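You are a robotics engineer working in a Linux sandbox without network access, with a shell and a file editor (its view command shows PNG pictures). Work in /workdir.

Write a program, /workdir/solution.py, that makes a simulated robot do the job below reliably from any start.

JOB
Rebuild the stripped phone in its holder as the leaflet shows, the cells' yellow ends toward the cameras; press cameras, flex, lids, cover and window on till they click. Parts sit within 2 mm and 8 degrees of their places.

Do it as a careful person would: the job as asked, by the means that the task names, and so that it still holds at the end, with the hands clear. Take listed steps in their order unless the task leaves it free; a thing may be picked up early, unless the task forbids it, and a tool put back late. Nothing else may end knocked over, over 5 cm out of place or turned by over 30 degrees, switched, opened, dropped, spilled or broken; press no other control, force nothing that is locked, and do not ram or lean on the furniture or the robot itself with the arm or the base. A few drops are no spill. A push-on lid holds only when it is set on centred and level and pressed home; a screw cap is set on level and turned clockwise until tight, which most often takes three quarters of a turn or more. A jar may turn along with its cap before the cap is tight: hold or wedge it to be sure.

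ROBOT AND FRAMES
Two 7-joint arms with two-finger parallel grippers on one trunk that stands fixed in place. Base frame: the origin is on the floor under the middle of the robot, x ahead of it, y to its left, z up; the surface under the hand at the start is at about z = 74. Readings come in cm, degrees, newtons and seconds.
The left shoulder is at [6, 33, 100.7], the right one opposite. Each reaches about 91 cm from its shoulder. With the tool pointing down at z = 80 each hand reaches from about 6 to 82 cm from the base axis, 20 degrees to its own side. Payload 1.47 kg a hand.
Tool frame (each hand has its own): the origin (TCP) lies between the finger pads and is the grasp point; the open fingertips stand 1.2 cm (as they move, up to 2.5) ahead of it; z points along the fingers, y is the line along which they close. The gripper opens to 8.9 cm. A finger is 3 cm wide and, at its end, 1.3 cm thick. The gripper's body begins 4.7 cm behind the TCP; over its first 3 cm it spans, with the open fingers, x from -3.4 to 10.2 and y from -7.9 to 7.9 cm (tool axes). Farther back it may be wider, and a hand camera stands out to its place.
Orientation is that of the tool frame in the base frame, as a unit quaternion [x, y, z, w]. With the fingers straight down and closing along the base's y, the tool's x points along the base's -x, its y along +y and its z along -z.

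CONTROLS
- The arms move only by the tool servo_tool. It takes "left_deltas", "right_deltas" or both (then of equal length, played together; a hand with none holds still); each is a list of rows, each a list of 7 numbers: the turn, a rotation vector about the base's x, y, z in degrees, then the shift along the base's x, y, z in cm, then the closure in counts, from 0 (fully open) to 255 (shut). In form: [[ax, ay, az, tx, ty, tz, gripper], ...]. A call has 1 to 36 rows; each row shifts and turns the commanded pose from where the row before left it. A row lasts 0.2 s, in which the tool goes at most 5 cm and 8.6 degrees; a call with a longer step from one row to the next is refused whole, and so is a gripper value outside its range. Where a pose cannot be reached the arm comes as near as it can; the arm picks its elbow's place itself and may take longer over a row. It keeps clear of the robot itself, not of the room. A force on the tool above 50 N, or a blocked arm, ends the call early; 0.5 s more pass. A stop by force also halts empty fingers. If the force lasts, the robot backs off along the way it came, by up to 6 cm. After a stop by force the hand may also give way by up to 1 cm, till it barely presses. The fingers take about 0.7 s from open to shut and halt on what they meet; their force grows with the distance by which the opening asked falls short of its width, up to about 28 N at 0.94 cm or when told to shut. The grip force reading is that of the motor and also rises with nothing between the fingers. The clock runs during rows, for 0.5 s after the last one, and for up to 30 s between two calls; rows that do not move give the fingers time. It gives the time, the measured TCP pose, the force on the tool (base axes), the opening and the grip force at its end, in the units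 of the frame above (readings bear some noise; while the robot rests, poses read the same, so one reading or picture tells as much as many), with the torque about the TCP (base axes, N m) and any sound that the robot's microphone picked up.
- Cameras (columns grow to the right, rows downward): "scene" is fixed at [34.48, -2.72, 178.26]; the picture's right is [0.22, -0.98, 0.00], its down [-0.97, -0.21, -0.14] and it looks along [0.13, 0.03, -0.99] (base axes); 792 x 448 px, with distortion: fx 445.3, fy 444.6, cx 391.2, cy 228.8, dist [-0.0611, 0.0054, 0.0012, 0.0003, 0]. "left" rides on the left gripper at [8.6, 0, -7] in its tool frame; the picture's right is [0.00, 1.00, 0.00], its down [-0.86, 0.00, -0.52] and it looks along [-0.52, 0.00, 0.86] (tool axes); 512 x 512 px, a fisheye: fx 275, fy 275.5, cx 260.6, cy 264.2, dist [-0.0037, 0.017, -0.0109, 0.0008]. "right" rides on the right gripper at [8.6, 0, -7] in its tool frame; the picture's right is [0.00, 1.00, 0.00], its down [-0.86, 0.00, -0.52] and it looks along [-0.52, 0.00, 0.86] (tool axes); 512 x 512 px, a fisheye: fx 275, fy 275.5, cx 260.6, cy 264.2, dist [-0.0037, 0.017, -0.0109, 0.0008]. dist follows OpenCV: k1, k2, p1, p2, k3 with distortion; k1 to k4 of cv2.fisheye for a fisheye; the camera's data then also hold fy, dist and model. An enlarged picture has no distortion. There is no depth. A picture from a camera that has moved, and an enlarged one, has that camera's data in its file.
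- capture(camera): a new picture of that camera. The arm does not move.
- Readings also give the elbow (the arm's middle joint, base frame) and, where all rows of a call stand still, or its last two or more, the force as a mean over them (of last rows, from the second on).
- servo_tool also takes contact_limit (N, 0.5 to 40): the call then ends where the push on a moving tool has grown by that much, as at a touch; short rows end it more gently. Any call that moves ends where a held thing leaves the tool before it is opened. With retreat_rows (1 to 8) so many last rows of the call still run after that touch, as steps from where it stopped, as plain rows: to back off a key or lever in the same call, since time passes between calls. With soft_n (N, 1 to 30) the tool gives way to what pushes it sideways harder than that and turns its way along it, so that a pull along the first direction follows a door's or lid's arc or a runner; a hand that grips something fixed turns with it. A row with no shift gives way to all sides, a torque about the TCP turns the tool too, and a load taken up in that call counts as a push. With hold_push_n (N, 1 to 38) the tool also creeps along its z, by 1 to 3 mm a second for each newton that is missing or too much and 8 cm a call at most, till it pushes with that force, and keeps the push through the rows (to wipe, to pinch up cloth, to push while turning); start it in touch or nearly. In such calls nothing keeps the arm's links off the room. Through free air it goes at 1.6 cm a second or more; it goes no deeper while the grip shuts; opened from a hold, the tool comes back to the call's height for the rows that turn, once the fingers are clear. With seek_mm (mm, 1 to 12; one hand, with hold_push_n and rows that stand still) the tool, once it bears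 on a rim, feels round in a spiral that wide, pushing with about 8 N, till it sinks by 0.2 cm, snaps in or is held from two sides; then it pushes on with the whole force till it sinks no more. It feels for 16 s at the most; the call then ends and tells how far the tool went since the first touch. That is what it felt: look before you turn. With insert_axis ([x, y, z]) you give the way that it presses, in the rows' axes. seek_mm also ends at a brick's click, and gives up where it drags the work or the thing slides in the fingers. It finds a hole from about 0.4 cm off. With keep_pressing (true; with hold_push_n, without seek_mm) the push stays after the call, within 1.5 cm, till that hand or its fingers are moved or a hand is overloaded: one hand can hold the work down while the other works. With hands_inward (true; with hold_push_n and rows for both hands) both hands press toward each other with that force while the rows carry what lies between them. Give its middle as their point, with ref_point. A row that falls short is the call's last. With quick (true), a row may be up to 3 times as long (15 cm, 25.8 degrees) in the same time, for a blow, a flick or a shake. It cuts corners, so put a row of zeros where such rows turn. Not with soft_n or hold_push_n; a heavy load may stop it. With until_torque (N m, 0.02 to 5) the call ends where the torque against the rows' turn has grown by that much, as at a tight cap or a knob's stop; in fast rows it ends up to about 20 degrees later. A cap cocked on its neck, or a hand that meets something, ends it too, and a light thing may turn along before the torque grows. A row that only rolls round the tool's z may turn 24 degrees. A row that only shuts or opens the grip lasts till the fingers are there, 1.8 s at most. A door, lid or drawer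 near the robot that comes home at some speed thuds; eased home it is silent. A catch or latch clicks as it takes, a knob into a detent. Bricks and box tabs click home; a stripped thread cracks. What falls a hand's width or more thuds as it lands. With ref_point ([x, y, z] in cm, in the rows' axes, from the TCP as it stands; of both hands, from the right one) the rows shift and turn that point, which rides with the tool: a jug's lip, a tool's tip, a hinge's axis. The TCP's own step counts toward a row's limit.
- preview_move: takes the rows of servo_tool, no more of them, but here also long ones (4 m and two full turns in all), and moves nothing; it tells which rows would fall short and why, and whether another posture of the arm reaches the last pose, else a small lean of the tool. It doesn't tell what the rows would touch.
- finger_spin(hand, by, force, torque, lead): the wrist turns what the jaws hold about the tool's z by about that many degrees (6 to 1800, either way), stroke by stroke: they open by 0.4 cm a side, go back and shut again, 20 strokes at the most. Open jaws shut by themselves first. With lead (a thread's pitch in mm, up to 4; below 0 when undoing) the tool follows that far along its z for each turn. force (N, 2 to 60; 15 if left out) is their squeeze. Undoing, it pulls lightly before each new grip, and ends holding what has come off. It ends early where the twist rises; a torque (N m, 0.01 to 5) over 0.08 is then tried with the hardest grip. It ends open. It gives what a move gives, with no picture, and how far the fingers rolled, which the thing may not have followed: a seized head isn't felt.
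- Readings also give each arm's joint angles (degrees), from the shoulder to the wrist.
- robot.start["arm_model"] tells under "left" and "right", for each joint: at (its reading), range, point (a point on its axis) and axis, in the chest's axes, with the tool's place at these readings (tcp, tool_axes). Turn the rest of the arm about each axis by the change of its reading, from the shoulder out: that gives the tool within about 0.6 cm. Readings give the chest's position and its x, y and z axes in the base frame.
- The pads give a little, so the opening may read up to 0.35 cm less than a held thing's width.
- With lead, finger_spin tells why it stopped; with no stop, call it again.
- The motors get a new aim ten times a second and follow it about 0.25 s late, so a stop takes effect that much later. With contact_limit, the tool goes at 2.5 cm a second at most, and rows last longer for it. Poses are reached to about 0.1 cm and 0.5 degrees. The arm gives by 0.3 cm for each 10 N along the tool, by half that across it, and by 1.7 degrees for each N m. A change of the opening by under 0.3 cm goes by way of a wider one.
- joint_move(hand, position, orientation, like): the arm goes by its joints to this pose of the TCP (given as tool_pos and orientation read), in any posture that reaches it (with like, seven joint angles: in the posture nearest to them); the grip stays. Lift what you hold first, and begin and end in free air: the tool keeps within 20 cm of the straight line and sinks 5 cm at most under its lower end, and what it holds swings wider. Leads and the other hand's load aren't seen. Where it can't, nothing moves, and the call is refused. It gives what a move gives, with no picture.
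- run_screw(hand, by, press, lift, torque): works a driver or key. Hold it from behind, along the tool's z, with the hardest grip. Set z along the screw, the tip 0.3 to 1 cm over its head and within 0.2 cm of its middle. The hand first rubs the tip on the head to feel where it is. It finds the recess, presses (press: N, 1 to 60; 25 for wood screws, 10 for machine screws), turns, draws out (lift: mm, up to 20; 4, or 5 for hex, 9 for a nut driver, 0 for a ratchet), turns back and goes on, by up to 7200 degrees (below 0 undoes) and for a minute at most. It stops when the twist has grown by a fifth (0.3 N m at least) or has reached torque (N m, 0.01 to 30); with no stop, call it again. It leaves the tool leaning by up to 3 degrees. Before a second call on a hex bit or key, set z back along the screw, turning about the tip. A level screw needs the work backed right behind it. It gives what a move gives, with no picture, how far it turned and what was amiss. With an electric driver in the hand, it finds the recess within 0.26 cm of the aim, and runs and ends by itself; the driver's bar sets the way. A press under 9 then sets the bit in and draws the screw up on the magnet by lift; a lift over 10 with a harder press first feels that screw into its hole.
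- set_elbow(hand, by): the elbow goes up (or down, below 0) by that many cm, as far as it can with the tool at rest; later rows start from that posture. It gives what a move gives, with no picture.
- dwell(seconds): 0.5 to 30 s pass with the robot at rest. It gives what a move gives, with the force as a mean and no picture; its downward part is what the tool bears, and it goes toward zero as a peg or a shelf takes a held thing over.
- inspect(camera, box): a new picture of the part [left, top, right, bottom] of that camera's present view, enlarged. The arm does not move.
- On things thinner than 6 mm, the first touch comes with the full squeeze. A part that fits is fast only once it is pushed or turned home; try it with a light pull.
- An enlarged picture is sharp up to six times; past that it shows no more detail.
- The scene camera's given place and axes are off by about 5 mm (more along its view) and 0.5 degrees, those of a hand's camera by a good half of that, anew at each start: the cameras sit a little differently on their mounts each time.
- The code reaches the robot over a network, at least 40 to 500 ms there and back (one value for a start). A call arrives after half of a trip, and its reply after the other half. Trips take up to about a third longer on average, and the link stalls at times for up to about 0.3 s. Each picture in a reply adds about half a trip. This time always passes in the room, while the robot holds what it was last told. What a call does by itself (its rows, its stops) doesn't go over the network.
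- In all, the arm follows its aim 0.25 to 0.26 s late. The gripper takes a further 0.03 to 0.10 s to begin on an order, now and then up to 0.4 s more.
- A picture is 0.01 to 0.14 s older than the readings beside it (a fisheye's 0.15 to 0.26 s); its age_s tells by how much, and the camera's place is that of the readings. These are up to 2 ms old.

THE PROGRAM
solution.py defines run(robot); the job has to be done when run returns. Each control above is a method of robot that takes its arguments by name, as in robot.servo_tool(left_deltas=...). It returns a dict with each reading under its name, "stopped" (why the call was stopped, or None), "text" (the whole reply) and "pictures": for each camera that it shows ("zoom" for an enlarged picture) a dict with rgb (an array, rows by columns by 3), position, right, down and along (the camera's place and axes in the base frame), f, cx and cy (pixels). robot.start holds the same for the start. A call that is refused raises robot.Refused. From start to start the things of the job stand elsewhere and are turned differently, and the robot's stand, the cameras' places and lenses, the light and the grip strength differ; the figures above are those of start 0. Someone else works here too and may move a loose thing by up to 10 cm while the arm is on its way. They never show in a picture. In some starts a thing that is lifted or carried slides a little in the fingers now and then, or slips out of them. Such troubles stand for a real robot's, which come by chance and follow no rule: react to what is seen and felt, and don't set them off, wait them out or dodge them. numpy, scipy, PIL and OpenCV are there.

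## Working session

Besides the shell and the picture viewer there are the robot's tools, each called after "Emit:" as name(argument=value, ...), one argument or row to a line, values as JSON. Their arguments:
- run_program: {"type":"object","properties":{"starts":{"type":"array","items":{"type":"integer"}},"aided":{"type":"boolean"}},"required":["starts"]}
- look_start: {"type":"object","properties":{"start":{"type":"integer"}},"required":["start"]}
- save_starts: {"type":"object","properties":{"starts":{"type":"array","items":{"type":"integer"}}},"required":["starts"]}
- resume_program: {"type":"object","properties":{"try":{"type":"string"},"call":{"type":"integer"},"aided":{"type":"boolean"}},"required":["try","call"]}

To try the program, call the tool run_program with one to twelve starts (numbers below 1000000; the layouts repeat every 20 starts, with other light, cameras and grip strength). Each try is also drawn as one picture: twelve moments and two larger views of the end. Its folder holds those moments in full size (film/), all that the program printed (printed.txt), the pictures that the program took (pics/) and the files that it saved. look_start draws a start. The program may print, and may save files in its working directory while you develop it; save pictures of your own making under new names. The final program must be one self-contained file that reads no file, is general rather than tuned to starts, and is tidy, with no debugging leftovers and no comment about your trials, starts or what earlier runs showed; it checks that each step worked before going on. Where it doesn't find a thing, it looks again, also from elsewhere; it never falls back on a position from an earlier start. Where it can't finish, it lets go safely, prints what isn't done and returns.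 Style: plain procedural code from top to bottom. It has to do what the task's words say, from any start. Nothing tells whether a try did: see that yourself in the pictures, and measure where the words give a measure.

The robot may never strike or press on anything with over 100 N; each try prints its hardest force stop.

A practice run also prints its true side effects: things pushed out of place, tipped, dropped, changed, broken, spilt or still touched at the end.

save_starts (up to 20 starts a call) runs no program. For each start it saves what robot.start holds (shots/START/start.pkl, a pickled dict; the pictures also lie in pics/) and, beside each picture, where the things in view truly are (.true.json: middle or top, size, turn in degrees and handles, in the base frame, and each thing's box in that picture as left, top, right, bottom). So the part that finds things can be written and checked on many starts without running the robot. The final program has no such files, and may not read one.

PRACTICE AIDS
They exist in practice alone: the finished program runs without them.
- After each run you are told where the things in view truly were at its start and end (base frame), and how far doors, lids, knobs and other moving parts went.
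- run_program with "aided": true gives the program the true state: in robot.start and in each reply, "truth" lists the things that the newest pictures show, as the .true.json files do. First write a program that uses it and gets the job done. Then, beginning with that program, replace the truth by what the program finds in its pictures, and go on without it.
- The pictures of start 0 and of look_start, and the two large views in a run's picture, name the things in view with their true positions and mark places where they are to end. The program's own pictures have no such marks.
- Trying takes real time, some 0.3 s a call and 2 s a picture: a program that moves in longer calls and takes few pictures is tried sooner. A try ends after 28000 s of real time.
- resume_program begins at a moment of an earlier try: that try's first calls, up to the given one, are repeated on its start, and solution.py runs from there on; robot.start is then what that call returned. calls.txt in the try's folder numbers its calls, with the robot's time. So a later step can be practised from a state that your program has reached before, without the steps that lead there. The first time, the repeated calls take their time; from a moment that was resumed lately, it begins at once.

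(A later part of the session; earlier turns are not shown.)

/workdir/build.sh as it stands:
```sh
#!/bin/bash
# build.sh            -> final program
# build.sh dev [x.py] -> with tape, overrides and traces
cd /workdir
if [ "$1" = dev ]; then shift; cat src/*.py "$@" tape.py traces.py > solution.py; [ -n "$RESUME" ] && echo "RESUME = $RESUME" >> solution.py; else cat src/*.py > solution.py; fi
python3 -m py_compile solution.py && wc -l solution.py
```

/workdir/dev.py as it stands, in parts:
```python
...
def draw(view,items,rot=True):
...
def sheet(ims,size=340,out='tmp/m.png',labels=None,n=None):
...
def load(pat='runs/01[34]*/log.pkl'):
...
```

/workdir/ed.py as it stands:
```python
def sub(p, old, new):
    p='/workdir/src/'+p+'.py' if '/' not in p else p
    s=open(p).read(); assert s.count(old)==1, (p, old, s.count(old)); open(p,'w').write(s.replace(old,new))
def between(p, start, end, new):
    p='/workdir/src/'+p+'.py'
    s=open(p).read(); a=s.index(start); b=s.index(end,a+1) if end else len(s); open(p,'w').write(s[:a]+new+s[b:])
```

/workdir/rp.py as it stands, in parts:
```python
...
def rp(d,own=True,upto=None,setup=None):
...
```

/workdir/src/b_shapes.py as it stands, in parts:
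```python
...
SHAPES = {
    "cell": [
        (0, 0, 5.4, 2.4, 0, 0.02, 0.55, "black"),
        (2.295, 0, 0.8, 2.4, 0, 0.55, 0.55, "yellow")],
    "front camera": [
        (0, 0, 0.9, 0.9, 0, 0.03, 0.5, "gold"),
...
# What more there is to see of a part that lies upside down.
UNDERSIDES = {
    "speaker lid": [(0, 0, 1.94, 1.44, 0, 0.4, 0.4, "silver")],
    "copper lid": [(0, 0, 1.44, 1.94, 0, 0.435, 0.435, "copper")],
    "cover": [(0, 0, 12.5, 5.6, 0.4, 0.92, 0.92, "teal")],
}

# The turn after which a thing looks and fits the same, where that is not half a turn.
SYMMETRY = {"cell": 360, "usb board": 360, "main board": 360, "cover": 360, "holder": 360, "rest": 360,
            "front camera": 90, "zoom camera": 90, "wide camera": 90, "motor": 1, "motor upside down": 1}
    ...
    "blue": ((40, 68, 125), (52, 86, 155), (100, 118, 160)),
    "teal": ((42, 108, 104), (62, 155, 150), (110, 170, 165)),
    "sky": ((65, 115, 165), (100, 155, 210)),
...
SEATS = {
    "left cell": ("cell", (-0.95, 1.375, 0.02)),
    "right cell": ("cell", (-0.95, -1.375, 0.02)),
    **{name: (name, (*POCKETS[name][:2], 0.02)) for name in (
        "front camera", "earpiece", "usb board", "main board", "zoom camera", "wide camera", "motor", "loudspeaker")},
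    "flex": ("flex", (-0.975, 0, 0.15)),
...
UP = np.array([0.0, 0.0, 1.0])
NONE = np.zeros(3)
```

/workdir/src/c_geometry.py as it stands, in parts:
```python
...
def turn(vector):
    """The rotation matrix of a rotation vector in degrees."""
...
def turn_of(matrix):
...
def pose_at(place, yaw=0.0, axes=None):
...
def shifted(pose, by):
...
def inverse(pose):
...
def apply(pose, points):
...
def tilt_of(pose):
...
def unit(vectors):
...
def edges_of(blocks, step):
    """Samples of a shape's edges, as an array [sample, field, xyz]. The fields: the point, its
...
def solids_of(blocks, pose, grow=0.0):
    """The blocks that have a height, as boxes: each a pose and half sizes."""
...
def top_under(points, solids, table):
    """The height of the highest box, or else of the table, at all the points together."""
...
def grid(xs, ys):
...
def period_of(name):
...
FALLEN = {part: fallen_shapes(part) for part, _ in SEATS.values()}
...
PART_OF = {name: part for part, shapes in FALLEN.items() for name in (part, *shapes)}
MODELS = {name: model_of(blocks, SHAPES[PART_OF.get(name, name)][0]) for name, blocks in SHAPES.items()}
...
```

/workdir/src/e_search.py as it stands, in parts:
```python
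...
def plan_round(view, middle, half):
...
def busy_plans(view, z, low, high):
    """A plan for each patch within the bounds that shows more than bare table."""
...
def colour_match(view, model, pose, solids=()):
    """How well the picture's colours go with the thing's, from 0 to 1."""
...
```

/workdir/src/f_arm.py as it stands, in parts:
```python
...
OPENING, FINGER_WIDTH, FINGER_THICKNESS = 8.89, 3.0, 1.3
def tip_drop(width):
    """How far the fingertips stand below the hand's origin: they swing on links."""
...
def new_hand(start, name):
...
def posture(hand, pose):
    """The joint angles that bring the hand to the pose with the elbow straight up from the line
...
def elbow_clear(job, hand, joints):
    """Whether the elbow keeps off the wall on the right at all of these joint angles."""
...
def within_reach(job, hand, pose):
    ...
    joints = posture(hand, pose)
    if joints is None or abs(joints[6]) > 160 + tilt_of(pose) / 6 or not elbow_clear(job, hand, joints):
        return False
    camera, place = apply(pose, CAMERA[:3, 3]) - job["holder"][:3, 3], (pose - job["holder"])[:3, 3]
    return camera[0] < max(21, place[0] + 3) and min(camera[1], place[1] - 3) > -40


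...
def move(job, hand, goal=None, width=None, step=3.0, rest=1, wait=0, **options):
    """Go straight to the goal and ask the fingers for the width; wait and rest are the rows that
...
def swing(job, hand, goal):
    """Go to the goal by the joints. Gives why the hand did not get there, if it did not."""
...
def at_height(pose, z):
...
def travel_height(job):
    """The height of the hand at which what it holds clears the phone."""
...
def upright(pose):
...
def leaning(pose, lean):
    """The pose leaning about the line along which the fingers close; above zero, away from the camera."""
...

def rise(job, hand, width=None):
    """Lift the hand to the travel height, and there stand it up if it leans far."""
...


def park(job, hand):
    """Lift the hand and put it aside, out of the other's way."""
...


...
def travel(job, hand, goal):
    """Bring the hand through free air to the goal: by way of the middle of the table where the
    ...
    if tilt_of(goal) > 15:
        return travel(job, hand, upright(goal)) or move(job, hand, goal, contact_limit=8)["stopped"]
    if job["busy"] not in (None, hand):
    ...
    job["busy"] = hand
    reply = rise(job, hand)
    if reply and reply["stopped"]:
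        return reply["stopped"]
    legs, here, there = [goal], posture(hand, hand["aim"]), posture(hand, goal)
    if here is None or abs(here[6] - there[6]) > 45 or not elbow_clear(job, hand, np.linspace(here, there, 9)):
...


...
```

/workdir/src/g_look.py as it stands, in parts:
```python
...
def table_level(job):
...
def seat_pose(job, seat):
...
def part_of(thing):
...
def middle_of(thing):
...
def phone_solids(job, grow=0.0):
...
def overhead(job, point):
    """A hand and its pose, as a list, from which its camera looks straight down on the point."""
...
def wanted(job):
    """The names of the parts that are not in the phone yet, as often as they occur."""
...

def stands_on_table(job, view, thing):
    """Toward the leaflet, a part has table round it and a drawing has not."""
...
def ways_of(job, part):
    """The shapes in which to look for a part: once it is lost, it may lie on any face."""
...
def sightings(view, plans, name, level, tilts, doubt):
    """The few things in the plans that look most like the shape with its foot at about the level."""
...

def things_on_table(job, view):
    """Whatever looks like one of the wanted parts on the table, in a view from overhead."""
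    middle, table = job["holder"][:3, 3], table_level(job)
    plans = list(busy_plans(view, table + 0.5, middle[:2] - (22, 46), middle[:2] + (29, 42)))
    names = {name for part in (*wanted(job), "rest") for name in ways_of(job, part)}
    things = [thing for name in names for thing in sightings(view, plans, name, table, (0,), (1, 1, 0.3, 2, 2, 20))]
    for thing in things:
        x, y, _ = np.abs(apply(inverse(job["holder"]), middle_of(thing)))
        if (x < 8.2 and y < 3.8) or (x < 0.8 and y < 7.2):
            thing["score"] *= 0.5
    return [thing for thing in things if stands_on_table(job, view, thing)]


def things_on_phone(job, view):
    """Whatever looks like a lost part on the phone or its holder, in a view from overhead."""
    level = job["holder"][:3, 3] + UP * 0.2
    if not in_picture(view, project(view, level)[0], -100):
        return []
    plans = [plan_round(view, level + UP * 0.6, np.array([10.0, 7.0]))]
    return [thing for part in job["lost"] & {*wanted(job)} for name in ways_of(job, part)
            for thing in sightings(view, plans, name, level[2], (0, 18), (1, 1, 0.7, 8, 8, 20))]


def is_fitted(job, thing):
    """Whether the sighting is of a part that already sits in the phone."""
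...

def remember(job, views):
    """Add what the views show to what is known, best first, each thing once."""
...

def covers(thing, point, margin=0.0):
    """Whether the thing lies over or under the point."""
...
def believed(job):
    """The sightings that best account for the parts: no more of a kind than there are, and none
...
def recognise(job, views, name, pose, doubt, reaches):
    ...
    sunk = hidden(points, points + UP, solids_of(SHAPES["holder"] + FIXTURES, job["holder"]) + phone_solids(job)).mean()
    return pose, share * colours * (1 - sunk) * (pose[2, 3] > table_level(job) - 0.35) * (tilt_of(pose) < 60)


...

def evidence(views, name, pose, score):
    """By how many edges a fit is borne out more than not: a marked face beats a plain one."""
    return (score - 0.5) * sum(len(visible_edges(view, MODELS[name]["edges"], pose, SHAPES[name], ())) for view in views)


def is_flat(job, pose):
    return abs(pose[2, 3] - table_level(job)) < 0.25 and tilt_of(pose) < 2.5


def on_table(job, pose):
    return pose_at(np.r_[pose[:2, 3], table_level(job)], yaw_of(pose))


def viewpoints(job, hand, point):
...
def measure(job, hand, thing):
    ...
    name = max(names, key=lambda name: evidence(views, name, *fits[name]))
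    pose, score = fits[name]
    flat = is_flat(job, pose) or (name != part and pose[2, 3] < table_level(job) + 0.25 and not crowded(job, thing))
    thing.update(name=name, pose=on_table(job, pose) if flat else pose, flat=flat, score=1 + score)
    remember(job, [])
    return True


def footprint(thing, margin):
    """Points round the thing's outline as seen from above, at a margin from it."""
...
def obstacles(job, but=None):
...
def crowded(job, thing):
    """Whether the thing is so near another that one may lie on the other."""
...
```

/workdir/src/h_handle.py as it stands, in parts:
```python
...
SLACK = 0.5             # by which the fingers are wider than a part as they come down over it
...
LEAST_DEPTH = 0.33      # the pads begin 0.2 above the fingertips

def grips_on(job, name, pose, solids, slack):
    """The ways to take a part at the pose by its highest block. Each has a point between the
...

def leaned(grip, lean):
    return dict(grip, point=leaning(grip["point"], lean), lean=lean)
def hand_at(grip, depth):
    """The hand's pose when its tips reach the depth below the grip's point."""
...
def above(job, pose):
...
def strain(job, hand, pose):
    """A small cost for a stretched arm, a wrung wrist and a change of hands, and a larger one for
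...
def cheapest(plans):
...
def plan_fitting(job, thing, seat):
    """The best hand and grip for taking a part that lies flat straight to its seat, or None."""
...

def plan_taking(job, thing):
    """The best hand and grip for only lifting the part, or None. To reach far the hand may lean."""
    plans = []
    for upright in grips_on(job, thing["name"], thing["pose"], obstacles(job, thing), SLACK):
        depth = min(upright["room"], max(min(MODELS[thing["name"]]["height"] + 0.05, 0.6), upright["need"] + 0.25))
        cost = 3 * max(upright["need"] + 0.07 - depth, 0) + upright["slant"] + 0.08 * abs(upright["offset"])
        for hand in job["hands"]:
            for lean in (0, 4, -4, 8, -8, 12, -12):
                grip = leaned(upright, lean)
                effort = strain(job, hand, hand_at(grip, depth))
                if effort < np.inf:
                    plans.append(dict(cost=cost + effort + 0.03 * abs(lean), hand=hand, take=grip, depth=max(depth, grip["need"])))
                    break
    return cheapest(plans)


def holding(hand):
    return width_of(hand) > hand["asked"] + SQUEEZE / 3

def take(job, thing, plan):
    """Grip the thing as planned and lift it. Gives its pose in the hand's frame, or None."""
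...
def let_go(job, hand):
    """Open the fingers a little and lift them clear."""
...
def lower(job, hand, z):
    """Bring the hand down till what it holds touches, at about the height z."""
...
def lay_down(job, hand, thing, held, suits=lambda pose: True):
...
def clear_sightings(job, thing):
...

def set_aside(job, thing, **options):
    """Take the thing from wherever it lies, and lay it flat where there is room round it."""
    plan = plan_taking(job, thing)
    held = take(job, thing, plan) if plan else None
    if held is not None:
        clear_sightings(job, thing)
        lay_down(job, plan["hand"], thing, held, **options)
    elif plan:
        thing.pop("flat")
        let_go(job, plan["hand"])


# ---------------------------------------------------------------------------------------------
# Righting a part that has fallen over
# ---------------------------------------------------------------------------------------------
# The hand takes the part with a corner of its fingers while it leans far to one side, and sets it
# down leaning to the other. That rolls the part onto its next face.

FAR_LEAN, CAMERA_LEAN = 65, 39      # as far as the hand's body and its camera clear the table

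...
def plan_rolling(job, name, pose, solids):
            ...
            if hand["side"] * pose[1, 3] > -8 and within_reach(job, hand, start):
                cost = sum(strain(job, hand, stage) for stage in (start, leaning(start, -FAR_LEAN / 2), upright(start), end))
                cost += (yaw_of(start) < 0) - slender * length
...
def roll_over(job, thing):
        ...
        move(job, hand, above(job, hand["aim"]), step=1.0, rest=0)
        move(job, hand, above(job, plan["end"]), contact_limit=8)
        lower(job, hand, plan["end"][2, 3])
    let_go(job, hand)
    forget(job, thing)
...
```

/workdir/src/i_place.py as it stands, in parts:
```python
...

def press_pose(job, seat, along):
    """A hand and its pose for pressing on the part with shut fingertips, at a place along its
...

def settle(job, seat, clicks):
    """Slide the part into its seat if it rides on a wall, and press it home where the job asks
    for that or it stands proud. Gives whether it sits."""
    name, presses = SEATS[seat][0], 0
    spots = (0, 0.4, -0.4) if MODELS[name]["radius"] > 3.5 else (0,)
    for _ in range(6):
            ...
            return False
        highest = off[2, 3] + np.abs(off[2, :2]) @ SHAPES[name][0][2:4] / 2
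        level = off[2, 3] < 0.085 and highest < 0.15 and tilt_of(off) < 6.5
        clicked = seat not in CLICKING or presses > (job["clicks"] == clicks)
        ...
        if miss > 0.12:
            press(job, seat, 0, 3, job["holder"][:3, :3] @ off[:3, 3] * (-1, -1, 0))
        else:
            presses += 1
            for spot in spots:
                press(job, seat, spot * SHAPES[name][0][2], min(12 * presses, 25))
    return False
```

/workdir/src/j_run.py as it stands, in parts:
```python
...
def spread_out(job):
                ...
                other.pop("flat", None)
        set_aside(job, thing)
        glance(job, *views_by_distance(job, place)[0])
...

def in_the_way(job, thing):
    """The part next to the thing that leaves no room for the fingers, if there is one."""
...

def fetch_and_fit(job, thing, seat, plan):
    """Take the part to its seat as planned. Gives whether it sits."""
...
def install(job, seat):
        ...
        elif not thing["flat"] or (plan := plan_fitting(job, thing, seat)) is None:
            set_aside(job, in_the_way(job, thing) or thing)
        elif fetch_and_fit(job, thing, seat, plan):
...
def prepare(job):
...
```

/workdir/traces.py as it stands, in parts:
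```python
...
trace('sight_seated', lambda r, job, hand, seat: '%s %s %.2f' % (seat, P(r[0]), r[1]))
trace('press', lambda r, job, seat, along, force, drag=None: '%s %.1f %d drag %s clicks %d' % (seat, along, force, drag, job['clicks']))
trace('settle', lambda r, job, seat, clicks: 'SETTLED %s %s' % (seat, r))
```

```bash
cd /workdir && export OMP_NUM_THREADS=1 && python3 - <<'E'
from ed import *
# --- arms: lean by the joints
sub('f_arm','''    if joints is None or abs(joints[6]) > 160 + tilt_of(pose) / 6 or not elbow_clear(job, hand, joints):
        return False
''','''    if joints is None or abs(joints[6]) > 160 + tilt_of(pose) / 6 or not elbow_clear(job, hand, joints):
        return False
    if tilt_of(pose) > 15 and joints[3] > 168:
        return False
''')
between('f_arm','def rise(','def park(','''def stages(start, end):
    """Poses on the straight way to the end, some 20 degrees apart."""
    vector = turn_of(end @ inverse(start))
    shares = np.linspace(0, 1, 2 + int(np.linalg.norm(vector) / 24))[1:]
    return [pose_at((start + share * (end - start))[:3, 3], axes=turn(share * vector) @ start[:3, :3]) for share in shares]


def lean_to(job, hand, goal):
    """Change the hand's lean stage by stage, so that the elbow stays in its place. Gives why it
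    stopped, if it did."""
    for pose in stages(hand["aim"], goal):
        stopped = posture(hand, pose) is not None and swing(job, hand, pose)
        if stopped:
            return stopped


def rise(job, hand, width=None):
    """Lift the hand to the travel height, and there stand it up if it leans far."""
    stopped = None
    if hand["aim"][2, 3] < travel_height(job) - 1.0 or width is not None:
        stopped = move(job, hand, at_height(hand["aim"], max(travel_height(job), hand["aim"][2, 3])), width, rest=0)["stopped"]
    return lean_to(job, hand, upright(hand["aim"])) if tilt_of(hand["aim"]) > 15 else stopped


''')
sub('f_arm','''or move(job, hand, goal, contact_limit=8)["stopped"]''','''or lean_to(job, hand, goal)''')
sub('f_arm','''    reply = rise(job, hand)
    if reply and reply["stopped"]:
        return reply["stopped"]
''','''    stopped = rise(job, hand)
    if stopped:
        return stopped
''')
sub('h_handle','''        move(job, hand, above(job, plan["end"]), contact_limit=8)
        lower(job, hand, plan["end"][2, 3])
''','''        if not lean_to(job, hand, above(job, plan["end"])):
            lower(job, hand, plan["end"][2, 3])
''')
sub('h_handle','''for stage in (start, leaning(start, -FAR_LEAN / 2), upright(start), end))''','''for stage in (start, upright(start), *stages(start, end)))''')

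# --- grips
between('h_handle','def grips_on(','def leaned(','''def grips_on(job, name, pose, solids, slack, glancing=False):
    """The ways to take a part at the pose by its highest block: over the fingers' whole width, or
    glancing, with only their edges. Each has a point between the fingertips, level with the middle
    of the block's top, the room for the fingers below that point, and the depth that they need."""
    blocks = sorted((block for block in SHAPES[name] if block[6] > block[5]), key=lambda block: block[6])
    x, y, length, width, _, _, top, _ = blocks[-1]
    solids = solids + solids_of(blocks[:-1], pose)
    grips = []
    for yaw in range(0, 360, 15 if period_of(name) == 1 else 90):
        span, across = (length, width) if yaw % 180 == 0 else (width, length)
        if across > 6:
            continue
        axes = pose[:3, :3] @ turn(UP * yaw)
        slant = np.arcsin(abs(axes[2, 1]))
        centred = pose_at(apply(pose, (x, y, top)), np.degrees(np.arctan2(-axes[0, 1], axes[1, 1])))
        half = span / 2 * np.hypot(*axes[:2, 0])
        spare = (FINGER_WIDTH / 2 + half - 0.6) if glancing else min(abs(FINGER_WIDTH - span) / 2 + 0.2, 1.0)
        outer = np.linspace(across / 2 + 0.05, (across + slack) / 2 + FINGER_THICKNESS, 7)
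        prints = grid(np.linspace(-0.5, 0.5, 17) * (FINGER_WIDTH + 0.25), np.r_[outer, -outer])
        for offset in np.linspace(-1, 1, 17 if glancing else 9) * (1.0 if period_of(name) == 1 else spare):
            point = centred @ pose_at((offset, 0, 0))
            room = point[2, 3] - top_under(apply(point, prints), solids, table_level(job))
            ends = np.clip((offset - FINGER_WIDTH / 2, offset + FINGER_WIDTH / 2), -half, half) + (0.4, -0.4)
            need = LEAST_DEPTH + across / 2 * np.sin(slant) - max(ends * axes[2, 0])
            grips.append(dict(yaw=yaw, offset=offset, point=point, width=across, room=room, need=need, slant=slant, lean=0))
    return grips


''')
between('h_handle','def plan_taking(','def holding(','''def plan_taking(job, thing):
    """The best hand and grip for only lifting the part, or None. To reach far the hand may lean."""
    plans = []
    for straight in grips_on(job, thing["name"], thing["pose"], obstacles(job, thing), SLACK + 0.3 * (not thing.get("flat", True)), True):
        depth = min(straight["room"], max(min(MODELS[thing["name"]]["height"] + 0.05, 0.6), straight["need"] + 0.25))
        lack = max(straight["need"] + 0.07 - depth, 0)
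        cost = 3 * lack + straight["slant"] + 0.08 * abs(straight["offset"])
        for hand in job["hands"]:
            for lean in (0, 4, -4, 8, -8, 12, -12):
                grip = leaned(straight, lean)
                effort = strain(job, hand, hand_at(grip, depth))
                if effort < np.inf:
                    plans.append(dict(cost=cost + effort + 0.03 * abs(lean), hand=hand, take=grip, depth=max(depth, grip["need"]), lack=lack))
                    break
    return cheapest(plans)


''')
between('i_place','def press_pose(','def settle(','''def top_of(name, pose, along=0.0):
    """A level pose on the top of the part, at a share of its length from the middle."""
    x, y, length, _, _, _, top, _ = max(SHAPES[name], key=lambda block: block[6])
    return upright(pose @ pose_at((x + along * length, y, top)))


''')
sub('i_place','''            press(job, seat, 0, 3, job["holder"][:3, :3] @ off[:3, 3] * (-1, -1, 0))
''','''            away = job["holder"][:3, :3] @ off[:3, 3] * (1, 1, 0)
            press(job, top_of(name, shifted(place, away)), phone_solids(job), 3, -away)
''')
sub('i_place','''                press(job, seat, spot * SHAPES[name][0][2], min(12 * presses, 25))
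''','''                press(job, top_of(name, place, spot), phone_solids(job), min(12 * presses, 25))
''')
sub('i_place','''    name, presses = SEATS[seat][0], 0
''','''    name, place, presses = SEATS[seat][0], seat_pose(job, seat), 0
''')
s=open('src/i_place.py').read(); a=s.index('def top_of('); b=s.index('def settle('); top=s[a:b]; open('src/i_place.py','w').write(s[:a]+s[b:])
between('h_handle','def set_aside(','# -----','''def set_aside(job, thing, **options):
    """Take the thing from wherever it lies, and lay it flat where there is room round it. If the
    fingers have no room, or it has slipped them twice, only slide it clear."""
    plan = plan_taking(job, thing)
    if plan is None:
        return
    failures = sum(covers(thing, old[:3, 3], 1.5) for old in job["failed"])
    if plan["lack"] > 0.2 or failures >= 2:
        return slide_clear(job, thing)
    held = take(job, thing, plan)
    if held is None:
        thing.pop("flat")
        let_go(job, plan["hand"])
    else:
        clear_sightings(job, thing)
        lay_down(job, plan["hand"], thing, held, **options)


''')
sub('h_handle','def set_aside(',top+'''def press(job, spot, solids, force, drag=NONE):
    """Press on the spot with shut fingertips, so that they miss the solids as far as may be. With a
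    drag, slide what is there that far."""
    prints, plans = grid(np.linspace(-1.65, 1.65, 12), np.linspace(-1.35, 1.35, 10)), []
    for yaw in (0, 90, 180, 270):
        for offset in grid((0, -0.5, 0.5, -1, 1, -1.5, 1.5), (0, -0.6, 0.6, -1.2, 1.2)):
            tips = spot @ pose_at(NONE, yaw) @ pose_at(offset)
            room = tips[2, 3] - top_under(apply(tips, prints), solids, 0.0)
            cost = max(0.15 - room, 0) * 4 + 0.05 * np.linalg.norm(offset) + 0.5 * (np.abs(offset).max() > 1.1)
            pose = shifted(tips, UP * tip_drop(0))
            plans += [dict(cost=cost + strain(job, hand, pose), hand=hand, pose=pose) for hand in job["hands"]]
    plan = cheapest(plans)
    if plan is None or travel(job, plan["hand"], above(job, plan["pose"])):
        return
    hand, pose = plan["hand"], plan["pose"]
    move(job, hand, width=0, rest=0)
    move(job, hand, shifted(pose, UP * 1.2), step=0.5, rest=0, contact_limit=force)
    move(job, hand, shifted(pose, -UP * (0.5 + force / 30)), step=0.1, contact_limit=force)
    if drag.any():
        move(job, hand, shifted(hand["aim"], drag + 0.05 * unit(drag)), step=0.04, wait=3, rest=3, hold_push_n=force)
        move(job, hand, shifted(hand["aim"], UP * 0.5), step=0.05, rest=0)
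    rise(job, hand)


def slide_clear(job, thing):
    """Slide the thing under the fingertips, away from what stands highest round it."""
    solids, middle = obstacles(job, thing), middle_of(thing)
    ring = np.concatenate([footprint(thing, margin) for margin in (0.3, 1.0, 1.7)])
    heights = [top_under(point[None], solids, table_level(job)) - table_level(job) for point in ring]
    drag = 2.5 * unit(heights @ unit(middle - ring) + (0.01, 0, 0))
    press(job, top_of(thing["name"], thing["pose"]), solids, 3, drag)
    job["failed"] = [old for old in job["failed"] if not covers(thing, old[:3, 3], 1.5)]
    thing.update(pose=shifted(thing["pose"], drag / 2), score=0.49)
    thing.pop("flat")


def set_aside(''')
between('j_run','def in_the_way(','def fetch_and_fit(','')
sub('j_run','set_aside(job, in_the_way(job, thing) or thing)','set_aside(job, thing)')

# --- shapes
between('b_shapes','UNDERSIDES = {','# The turn after','''UNDERSIDES = {
    "flex": [(x, 0, 0.55, 0.9, 0, 0.05, 0.5, "black") for x in (-3.425, 3.425)],
    "speaker lid": [(0, 0, 1.94, 1.44, 0, 0.4, 0.4, "silver")],
    "copper lid": [(0, 0, 1.44, 1.94, 0, 0.435, 0.435, "copper")],
    "cover": [(0, 0, 12.55, 5.65, 0.4, 0.92, 0.92, "teal")],
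}

''')
E
grep -n "upside down" src/c_geometry.py src/b_shapes.py
```

```text
src/c_geometry.py:220:    shapes = {part + " upside down": turned_shape(SHAPES[part], turn((180, 0, 0))) + UNDERSIDES.get(part, [])}
src/b_shapes.py:72:# What more there is to see of a part that lies upside down.
src/b_shapes.py:82:            "front camera": 90, "zoom camera": 90, "wide camera": 90, "motor": 1, "motor upside down": 1}
```

```bash
cd /workdir && export OMP_NUM_THREADS=1 && cat > t43.py <<'E'
# record the inputs of measure() and look_for() from tapes
import sys,copy,pickle,glob,numpy as np
exec(open('rp.py').read())
for d in sys.argv[1:]:
    OUT=[]
    def setup(G):
        def snap(job): return copy.deepcopy({k:v for k,v in job.items() if k not in('robot','hands','busy')})
        def truth(part):
            return [t for t in G['_T'].last.get('truth',[]) if part in t['name'] or G['LONG'].get(part)==t['name']]
        m=G['measure']
        def measure(job,hand,thing):
            i=[k for k,t in enumerate(job['loose']) if t is thing]; J=snap(job); th=J['loose'][i[0]] if i else copy.deepcopy(thing); n=len(G['VIEWS'])
            r=m(job,hand,thing)
            OUT.append(dict(kind='measure',run=d,n=len(G['_T'].log),job=J,thing=th,views=[v for _,v in G['VIEWS'][n:]],truth=truth(G['part_of'](thing)),got=r and thing['name'])); return r
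        G['measure']=measure
        f=G['look_for']
        def look_for(job,part,point):
            J=snap(job); n=len(G['VIEWS']); f(job,part,point)
            OUT.append(dict(kind='look',run=d,n=len(G['_T'].log),job=J,part=part,point=point,views=[v for _,v in G['VIEWS'][n:]],truth=truth(part)))
        G['look_for']=look_for
    G=rp('runs/'+d,setup=setup); print(d,len(OUT),G['_OUT'][-1])
    pickle.dump(OUT,open('tmp/meas_%s.pkl'%d,'wb'))
E
(python3 t43.py 024_start0 024_start2 024_start4 & python3 t43.py 024_start8 024_start12 024_start19; wait); ls -la tmp/meas*
```

```text
024_start0 30 cpu 98 calls 431 t 857
024_start2 37 cpu 123 calls 519 t 941
024_start4 25 cpu 102 calls 377 t 738
024_start8 38 cpu 141 calls 515 t 1160
024_start12 43 cpu 123 calls 658 t 1205
024_start19 38 cpu 123 calls 579 t 944
-rw-r--r-- 1 agent agent 33493554 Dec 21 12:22 tmp/meas_024_start0.pkl
-rw-r--r-- 1 agent agent 50118422 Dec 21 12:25 tmp/meas_024_start12.pkl
-rw-r--r-- 1 agent agent 51677060 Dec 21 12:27 tmp/meas_024_start19.pkl
-rw-r--r-- 1 agent agent 44592449 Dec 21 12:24 tmp/meas_024_start2.pkl
-rw-r--r-- 1 agent agent 29449304 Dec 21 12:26 tmp/meas_024_start4.pkl
-rw-r--r-- 1 agent agent 46088535 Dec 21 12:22 tmp/meas_024_start8.pkl
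```

```bash
cd /workdir && export OMP_NUM_THREADS=1 && python3 - <<'E'
from ed import *
between('g_look','def things_on_table(','def is_fitted(','''def things_on_table(job, view):
    """Whatever looks like one of the wanted parts on the table, in a view from overhead. Any
    patch of about its size may be a lost part."""
    middle, table = job["holder"][:3, 3], table_level(job)
    plans = list(busy_plans(view, table + 0.5, middle[:2] - (22, 46), middle[:2] + (29, 42)))
    names = {name for part in (*wanted(job), "rest") for name in ways_of(job, part)}
    things = [thing for name in names for thing in sightings(view, plans, name, table, (0,), (1, 1, 0.3, 2, 2, 20))]
    things += [dict(name=part, pose=on_table(job, pose_at(plan["middle"])), score=0.4) for part in missing(job) for plan in plans
               if 0 < max(plan["seen"].shape) * plan["pitch"] - 1.4 * MODELS[part]["radius"] < MODELS[part]["radius"] + 3
               and plan["middle"][0] < middle[0] + 20 and -38 < plan["middle"][1] - middle[1] < 34]
    return [thing for thing in things if stands_on_table(job, view, thing)]


def things_on_phone(job, view):
    """Whatever looks like a lost part on the phone or its holder, in a view from overhead."""
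    level = job["holder"][:3, 3] + UP * 0.2
    if not in_picture(view, project(view, level)[0], -100):
        return []
    plans = [plan_round(view, level + UP * 0.6, np.array([10.0, 7.0]))]
    return [thing for part in missing(job) for name in ways_of(job, part)
            for thing in sightings(view, plans, name, level[2], (0, 18), (1, 1, 0.7, 8, 8, 20))]


''')
between('g_look','def remember(','def covers(','''def discount(job, thing):
    """By how much to doubt a sighting where the holder, or for a lost part another thing, is."""
    x, y, _ = np.abs(apply(inverse(job["holder"]), middle_of(thing)))
    if (x < 8.2 and y < 3.8) or (x < 0.8 and y < 7.2) or thing["pose"][2, 3] > table_level(job) + 1.5:
        return 0.5
    known = [other for other in believed(job) if other["score"] > 0.45 and part_of(other) not in missing(job)]
    return 0.35 if part_of(thing) in job["lost"] and any(covers(other, middle_of(thing), 0.3) for other in known) else 1.0


def remember(job, views):
    """Add what the views show to what is known, best first, each thing once."""
    things = [thing for view in views for thing in things_on_table(job, view) + things_on_phone(job, view)]
    things = [dict(thing, score=thing["score"] * discount(job, thing)) for thing in things if not is_fitted(job, thing)]
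    things, job["loose"] = job["loose"] + [thing for thing in things if thing["score"] > 0.15], []
    for thing in sorted(things, key=lambda thing: -thing["score"]):
        if not any(part_of(other) == part_of(thing) and covers(other, middle_of(thing), 0.3) for other in job["loose"]):
            job["loose"].append(thing)


''')
sub('g_look','''def stands_on_table(''','''def missing(job):
    return job["lost"] & {*wanted(job)}


def stands_on_table(''')
sub('g_look','''    return pose, share * colours * (1 - sunk) * (pose[2, 3] > table_level(job) - 0.35) * (tilt_of(pose) < 60)
''','''    possible = pose[2, 3] > table_level(job) - 0.45 and tilt_of(pose) < (42 if PART_OF[name] in job["lost"] else 60)
    return pose, share * colours * (1 - sunk) * possible
''')
between('g_look','def evidence(','def is_flat(','''def evidence(views, name, pose, score):
    """By how many edges and colours a fit is borne out more than not: a marked face beats a plain one."""
    model = MODELS[name]
    edges = sum(len(visible_edges(view, model["edges"], pose, SHAPES[name], ())) for view in views)
    return (score - 0.5) * edges * np.sqrt(len({*model["colours"]}))


def highest_corner(name, pose):
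    """How high the highest corner of a shape's foot is."""
    return pose[2, 3] + np.abs(pose[2, :2]) @ SHAPES[name][0][2:4] / 2


''')
sub('i_place','''        highest = off[2, 3] + np.abs(off[2, :2]) @ SHAPES[name][0][2:4] / 2
        level = off[2, 3] < 0.085 and highest < 0.15 and''','''        level = off[2, 3] < 0.085 and highest_corner(name, off) < 0.15 and''')
sub('g_look','''    pose, score = fits[name]
    flat = is_flat(job, pose) or (name != part and pose[2, 3] < table_level(job) + 0.25 and not crowded(job, thing))
    thing.update(name=name, pose=on_table(job, pose) if flat else pose, flat=flat, score=1 + score)
''','''    pose, score = fits[name]
    thing.update(name=name, pose=pose, score=1 + score)
    thing["flat"] = is_flat(job, pose) or (highest_corner(name, pose) < table_level(job) + 0.45 and not crowded(job, thing))
    if thing["flat"]:
        thing["pose"] = on_table(job, pose)
''')
E
cat > t44.py <<'E'
# replay measure() / look_for() offline with the present source
import sys,copy,time
exec(open('dev.py').read())
kind=sys.argv[1]; pat=sys.argv[2]; part_filter=sys.argv[3:] 
def way_of(part,t):
    tl=t.get('tilt',0); top=t['foot_top_z'][1]-t['foot_top_z'][0]
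    return part if tl<60 else part+' upside down' if tl>130 else min((w for w in FALLEN[part] if 'on its' in w),key=lambda w:abs(MODELS[w]['height']-top),default='?')
move=lambda *a,**k:None
FITS={}
_la=lying_anyhow
def lying_anyhow(job,views,name,*a):
    r=_la(job,views,name,*a); FITS[name]=(r,evidence(views,name,*r)); return r
for f in sorted(glob.glob('tmp/meas_%s.pkl'%pat)):
    for r in pickle.load(open(f,'rb')):
        if r['kind']!=kind: continue
        job=r['job']; job.setdefault('failed',[]); views=[dict(v,rgb=v['rgb'].astype('f4')) for v in r['views']]
        part=part_of(r['thing']) if kind=='measure' else r['part']
        if part_filter and part not in part_filter: continue
        if kind=='measure':
            if part not in job['lost']: continue
            look_at=lambda *a:views[0]; second_view=lambda *a:views[1:]
            th=r['thing']; m=middle_of(th); T=[t for t in r['truth'] if np.hypot(*(np.array(t['centre'])-m)[:2])<2.5]; FITS.clear()
            ok=measure(job,dict(asked=OPENING),th); want=way_of(part,T[0]) if T else None; got=th['name'] if ok else None
            flat=T and T[0]['centre'][2]-74<MODELS[want]['height']/2+0.12 if want in MODELS else None
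            bad=want!=got and not (want and got and 'on its' in want and 'on its' in got)
            print('BAD' if bad else 'flat?' if ok and bool(flat)!=bool(th['flat']) else '   ',r['run'][4:],r['n'],want,'->',got,'|',', '.join('%s %.2f e%.0f z%.1f t%.0f'%(w[len(part):].split()[-1] if w!=part else 'up',x[1],e,x[0][2,3]-74,tilt_of(x[0])) for w,(x,e) in FITS.items()),flush=True)
        else:
            job['lost'].add(part); job['loose']=[t for t in job['loose'] if part_of(t)!=part or t['score']>1 or (t['name']==part and t['score']>.6)]; t0=time.time(); remember(job,views)
            C=[t for t in job['loose'] if part_of(t)==part]
            hit=[any(np.hypot(*(np.array(t['centre'])-middle_of(c))[:2])<1.5 for t in r['truth']) for c in C]
            print(r['run'][4:],r['n'],part,' '.join('%s%s %.2f'%('*'*h,c['name'][len(part):].split()[-1] if c['name']!=part else 'up',c['score']) for c,h in list(zip(C,hit))[:7]),'n',len(C),'%.0fs'%(time.time()-t0),flush=True)
E
(python3 t44.py measure '024*' > tmp/o1.txt &  python3 t44.py look '024*' > tmp/o2.txt; wait); grep -c . tmp/o1.txt; grep -E "^BAD|^flat" tmp/o1.txt; grep -E "flex|cover" tmp/o1.txt; cat tmp/o2.txt | awk '{ if ($0 !~ /[a-z] \*/ || 1) print }' | cut -c1-120
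```

```text
76
BAD start8 352 cover upside down -> cover | up 0.53 e10 z0.0 t3, down 0.46 e-20 z0.3 t3
BAD start8 373 cover upside down -> cover | up 0.72 e82 z-0.3 t1, down 0.65 e80 z-0.1 t1
BAD start8 398 cover upside down -> cover | up 0.66 e60 z-0.4 t0, down 0.63 e70 z-0.1 t0
BAD start8 429 cover upside down -> cover | up 0.68 e68 z-0.2 t1, down 0.59 e51 z-0.2 t1
    start0 269 flex upside down -> flex upside down | up 0.85 e44 z-0.1 t4, down 0.78 e72 z0.4 t4, side 0.55 e8 z-0.4 t31
    start0 289 flex upside down -> flex upside down | up 0.83 e41 z-0.4 t7, down 0.75 e63 z0.2 t2, side 0.00 e-72 z-0.7 t30
    start0 314 flex -> flex | up 0.93 e53 z-0.1 t3, down 0.35 e-39 z-0.0 t12, side 0.75 e45 z-0.3 t35
    start4 114 flex upside down -> flex upside down | up 0.00 e-62 z-0.5 t1, down 0.76 e67 z-0.0 t1, side 0.58 e14 z-0.4 t21
    start4 138 flex upside down -> flex upside down | up 0.85 e43 z-0.3 t4, down 0.75 e63 z0.2 t2, side 0.00 e-89 z-0.3 t55
BAD start8 352 cover upside down -> cover | up 0.53 e10 z0.0 t3, down 0.46 e-20 z0.3 t3
BAD start8 373 cover upside down -> cover | up 0.72 e82 z-0.3 t1, down 0.65 e80 z-0.1 t1
BAD start8 398 cover upside down -> cover | up 0.66 e60 z-0.4 t0, down 0.63 e70 z-0.1 t0
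    start8 406 cover upside down -> cover upside down | up 0.69 e72 z-0.4 t0, down 0.65 e81 z-0.1 t0
BAD start8 429 cover upside down -> cover | up 0.68 e68 z-0.2 t1, down 0.59 e51 z-0.2 t1
start0 96 copper lid *up 0.88 up 0.40 up 0.40 up 0.40 up 0.40 up 0.40 n 6 5s
start0 143 cell *up 0.81 *side 0.51 side 0.22 down 0.21 n 4 2s
start0 167 cell *up 0.81 *down 0.43 side 0.17 n 3 2s
start0 192 cell *up 0.81 *up 0.40 side 0.22 down 0.19 n 4 2s
start0 216 cell *up 0.81 *down 0.61 n 2 3s
start0 264 flex *down 0.67 up 0.40 up 0.40 n 3 4s
start0 309 flex *up 0.73 up 0.40 n 2 4s
start0 338 usb board *up 0.40 n 1 4s
start0 399 usb board *down 0.74 up 0.40 up 0.40 n 3 9s
start0 424 usb board *up 0.60 up 0.40 up 0.40 n 3 10s
start12 192 usb board *up 0.67 n 1 2s
start12 221 usb board *down 0.66 up 0.40 up 0.40 n 3 3s
start12 251 usb board *down 0.67 up 0.40 up 0.20 n 3 2s
start12 307 usb board *up 0.40 up 0.40 up 0.40 n 3 3s
start12 340 usb board *up 0.67 up 0.40 up 0.40 n 3 3s
start12 391 front camera *side 0.75 down 0.15 down 0.15 n 3 3s
start12 415 front camera *down 0.59 n 1 3s
start12 439 front camera *up 0.54 down 0.15 n 2 3s
start12 487 cell *up 0.84 *side 0.67 down 0.28 n 3 3s
start12 514 cell *up 0.84 *down 0.61 down 0.32 n 3 3s
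start12 544 cell *up 0.84 *side 0.71 down 0.28 n 3 4s
start12 573 cell *up 0.84 *up 0.73 down 0.29 n 3 4s
start12 602 cell *up 0.73 *side 0.48 side 0.22 down 0.21 side 0.21 side 0.18 down 0.18 n 7 4s
start12 649 cell *up 0.73 *up 0.71 n 2 3s
start19 335 main board *up 0.69 up 0.20 n 2 2s
start19 359 main board *up 0.69 up 0.40 up 0.40 n 3 2s
start19 383 main board *up 0.69 up 0.20 n 2 3s
start19 498 earpiece *side 0.77 side 0.17 n 2 2s
start19 522 earpiece *down 0.91 n 1 2s
start19 573 earpiece *up 0.88 down 0.30 end 0.26 down 0.24 n 4 3s
start2 176 main board *up 0.70 up 0.20 n 2 3s
start2 200 main board *up 0.70 up 0.40 up 0.20 n 3 3s
start2 224 main board *up 0.69 up 0.20 n 2 3s
start2 276 window *side 0.53 up 0.40 up 0.40 up 0.40 *down 0.19 n 5 5s
start2 307 window *down 0.71 up 0.40 side 0.26 n 3 4s
start2 337 window *side 0.56 up 0.40 up 0.40 n 3 5s
start2 368 window *down 0.79 up 0.40 n 2 4s
start2 422 earpiece *end 0.87 end 0.43 up 0.40 up 0.40 down 0.30 side 0.26 side 0.25 n 14 4s
start2 451 earpiece *down 0.94 down 0.48 up 0.40 up 0.40 up 0.40 end 0.27 end 0.21 n 9 6s
start2 480 earpiece *end 0.81 down 0.53 up 0.40 up 0.40 up 0.40 end 0.26 down 0.24 n 12 5s
start2 509 earpiece *up 0.92 end 0.46 up 0.40 up 0.40 up 0.40 down 0.25 down 0.25 n 10 5s
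start4 109 flex *down 0.75 n 1 3s
start4 158 motor *up 0.79 down 0.27 down 0.26 side 0.20 down 0.16 n 5 4s
start4 231 motor *side 0.55 side 0.27 down 0.20 n 3 3s
start4 297 speaker lid *end 0.83 up 0.40 up 0.40 n 3 5s
start4 321 speaker lid *down 0.67 end 0.62 up 0.40 up 0.40 n 4 5s
start4 346 speaker lid *end 0.85 end 0.41 up 0.40 down 0.17 n 4 6s
start4 370 speaker lid *side 0.76 *up 0.73 end 0.45 up 0.40 n 4 6s
start8 114 window *side 0.59 side 0.34 side 0.32 side 0.32 down 0.23 down 0.22 down 0.19 n 7 2s
start8 157 window *down 0.64 up 0.40 side 0.34 side 0.34 side 0.27 down 0.21 n 6 2s
start8 208 window *down 0.62 side 0.16 n 2 3s
start8 256 window *side 0.48 up 0.40 n 2 3s
start8 292 window *up 0.63 up 0.40 n 2 3s
start8 346 cover *up 0.40 up 0.40 n 2 3s
start8 393 cover up 0.40 n 1 2s
start8 475 main board *down 0.52 up 0.40 n 2 4s
start8 505 main board *up 0.52 up 0.40 n 2 4s
```

```bash
cd /workdir && export OMP_NUM_THREADS=1 && cat > t45.py <<'E'
exec(open('dev.py').read())
R=[r for r in pickle.load(open('tmp/meas_024_start8.pkl','rb')) if r['kind']=='measure' and r['n'] in(373,398,429,305,326)]
name='cover upside down'; ims=[]
for r in R:
    v=dict(r['views'][0],rgb=r['views'][0]['rgb'].astype('f4')); t=r['truth'][0]; out=[]
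    for inset in (0.06,0.08,0.1,0.125,0.15):
      for rad in (0.55,0.25):
        blocks=[(0,0,12.8,5.9,rad,0,0.92,'teal'),(0,0,12.8-2*inset,5.9-2*inset,rad-inset,0.92,0.92,'teal')]
        e=edges_of(blocks,0.3); p,s=fit([v],e,blocks,pose_at((*t['centre'][:2],74),t['yaw']+90),(1,1,.12,.4,.4,5),(0.3,*FINE)); out.append('%.2f'%s)
    print(r['n'],t['tilt'],' '.join(out),'colour %.2f'%colour_match(v,MODELS[name],p))
    ims.append(draw(v,[(e,blocks,p,(0,0,255))]))
sheet(ims[2:4],800)
E
python3 t45.py
```

```text
305 0 0.61 0.59 0.54 0.53 0.51 0.50 0.48 0.47 0.45 0.45 colour 0.46
326 0 0.64 0.63 0.58 0.57 0.54 0.54 0.52 0.52 0.52 0.51 colour 0.39
373 180 0.62 0.62 0.57 0.57 0.62 0.62 0.69 0.69 0.75 0.75 colour 0.34
398 180 0.62 0.63 0.57 0.57 0.61 0.61 0.71 0.71 0.75 0.76 colour 0.33
429 180 0.61 0.61 0.54 0.54 0.59 0.57 0.71 0.71 0.77 0.76 colour 0.28
```

View /workdir/tmp/m.png

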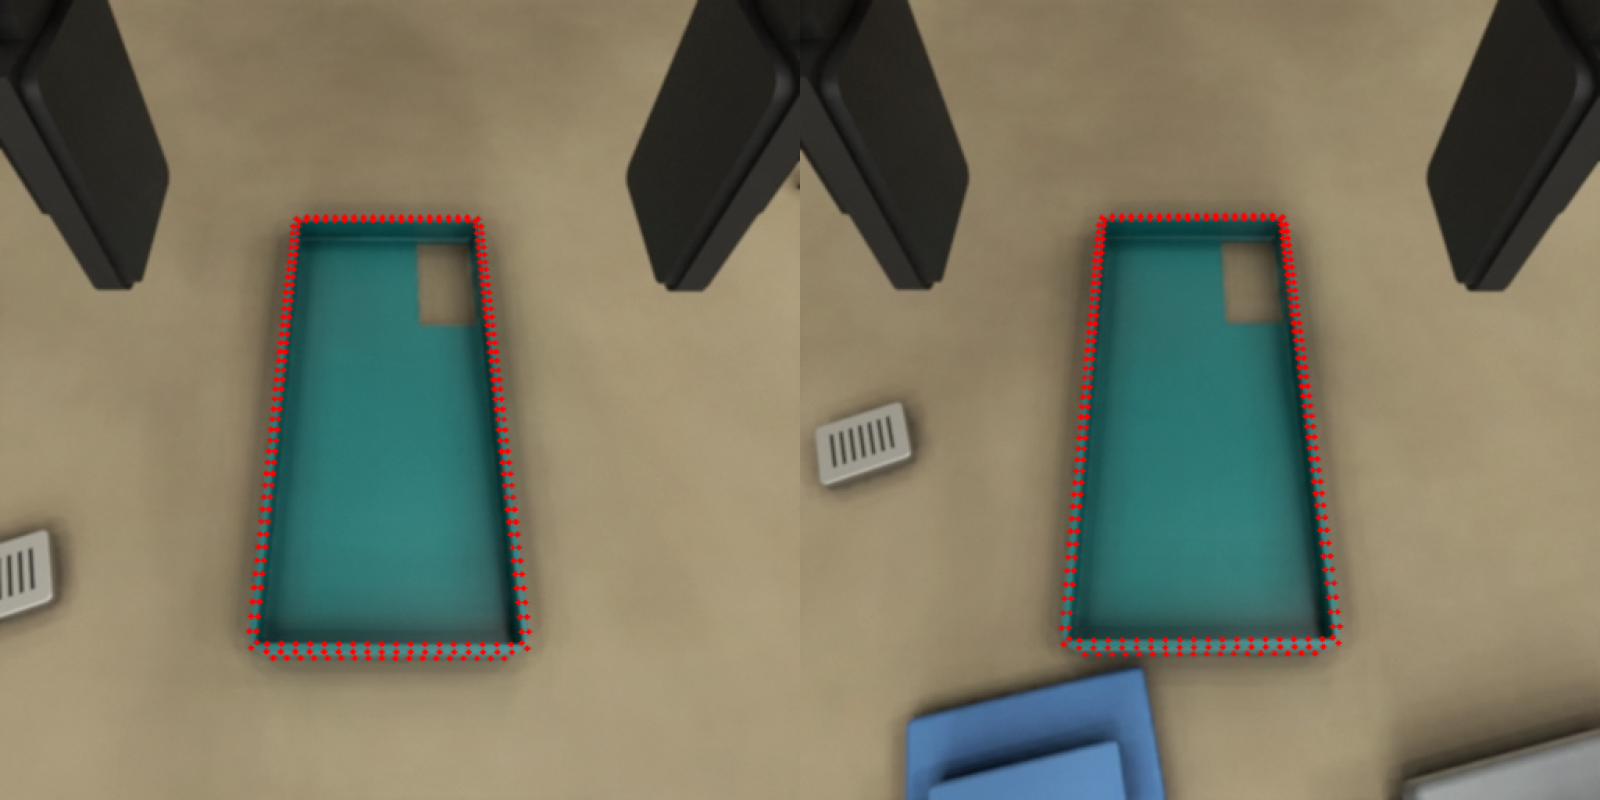

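```bash
cd /workdir && export OMP_NUM_THREADS=1 && cat > t46.py <<'E'
exec(open('dev.py').read())
for f in sorted(glob.glob('tmp/meas_*.pkl')):
    for r in pickle.load(open(f,'rb')):
        if r['kind']!='measure' or part_of(r['thing'])!='cover' or not r['truth']: continue
        t=r['truth'][0]; name='cover' if t['tilt']<90 else 'cover upside down'
        for v in r['views']:
            v=dict(v,rgb=v['rgb'].astype('f4')); p=pose_at((*t['centre'][:2],74),t['yaw']+90)
            c=sample(v['rgb'],project(v,apply(p,MODELS[name]['spots']))[0][None])[0]
            print(r['run'][4:],r['n'],t['tilt'],np.percentile(c,[15,50,85],axis=0).round().astype(int).tolist(),'%.2f'%colour_match(v,MODELS[name],p))
E
python3 t46.py
```

```text
start0 61 0 [[44, 108, 105], [56, 121, 118], [68, 136, 133]] 0.74
start12 82 0 [[51, 118, 111], [66, 133, 127], [105, 163, 154]] 0.72
start19 71 0 [[44, 104, 100], [52, 116, 113], [71, 133, 130]] 0.66
start2 69 4 [[48, 114, 110], [68, 132, 128], [98, 156, 154]] 0.76
start2 69 4 [[49, 126, 122], [52, 136, 132], [55, 143, 139]] 0.91
start2 138 0 [[48, 124, 121], [49, 136, 132], [52, 148, 145]] 0.82
start4 64 0 [[52, 130, 125], [56, 135, 130], [61, 144, 139]] 0.85
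start8 66 0 [[50, 130, 125], [53, 133, 130], [58, 142, 139]] 0.89
start8 305 0 [[51, 129, 126], [53, 134, 130], [57, 138, 134]] 0.87
start8 326 0 [[62, 138, 135], [101, 160, 157], [133, 184, 181]] 0.73
start8 352 177 [[18, 55, 48], [49, 95, 81], [101, 126, 124]] 0.24
start8 352 177 [[5, 50, 48], [41, 69, 64], [59, 113, 110]] 0.29
start8 373 180 [[37, 85, 74], [45, 107, 95], [104, 118, 112]] 0.41
start8 373 180 [[16, 58, 57], [47, 99, 95], [58, 120, 113]] 0.35
start8 398 180 [[35, 83, 79], [57, 108, 99], [87, 120, 114]] 0.35
start8 398 180 [[15, 58, 57], [54, 118, 106], [106, 131, 128]] 0.37
start8 406 180 [[38, 91, 79], [51, 112, 99], [109, 125, 122]] 0.41
start8 406 180 [[13, 53, 52], [46, 97, 92], [63, 115, 108]] 0.27
start8 429 180 [[29, 76, 74], [49, 107, 99], [81, 117, 108]] 0.33
start8 429 180 [[21, 62, 52], [51, 115, 107], [127, 128, 119]] 0.39
```

```bash
cd /workdir && export OMP_NUM_THREADS=1 && python3 - <<'E'
from ed import *
sub('b_shapes','"teal": ((42, 108, 104),','"teal": ((18, 62, 60), (42, 108, 104),')
sub('b_shapes','(0, 0, 12.55, 5.65, 0.4,','(0, 0, 12.48, 5.58, 0.3,')
E
python3 t44.py measure '024_start8' cover;  python3 t44.py look '024_start8' cover
cat > exp7.py <<'E'

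# only spread the parts out
def run(robot):
    hands = [new_hand(robot.start, name) for name in ("right", "left")]
    job = dict(robot=robot, hands=hands, busy=None, holder=None, filled=[], loose=[], lost=set(), failed=[], clicks=0)
    prepare(job)
    spread_out(job)
    say('KNOWN', '; '.join(TH(t) for t in believed(job)))
    for thing in believed(job):
        if thing['name'] != 'rest':
            seat = next(s for s in SEATS if SEATS[s][0] == part_of(thing))
            if plan_fitting(job, dict(thing, pose=thing['pose']) if 0 else thing, seat) is None: say('NOPLAN', TH(thing))
    withdraw(job)
E
cat >> traces.py <<'E'
trace('slide_clear', lambda r, job, thing: TH(thing))
E
python3 - <<'E'
s=open('/workdir/traces.py').read()
a=s.index("trace('press'"); b=s.index('\n',a)
s=s[:a]+"trace('press', lambda r, job, spot, solids, force, drag=None: '%s %d drag %s clicks %d' % ((spot - job['holder'])[:2, 3], force, drag, job['clicks']))"+s[b:]
open('/workdir/traces.py','w').write(s)
E
./build.sh dev exp7.py
```

```text
BAD start8 352 cover upside down -> cover | up 0.60 e36 z0.0 t3, down 0.48 e-13 z0.4 t3
    start8 373 cover upside down -> cover upside down | up 0.72 e82 z-0.3 t1, down 0.75 e134 z-0.0 t1
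flat? start8 398 cover upside down -> cover upside down | up 0.66 e60 z-0.4 t0, down 0.67 e93 z-0.2 t2
    start8 406 cover upside down -> cover upside down | up 0.69 e72 z-0.4 t0, down 0.75 e138 z-0.0 t1
BAD start8 429 cover upside down -> cover | up 0.68 e68 z-0.2 t1, down 0.63 e73 z-0.2 t1
start8 346 cover *up 0.40 up 0.40 n 2 2s
start8 393 cover up 0.40 n 1 2s
1991 solution.py
```

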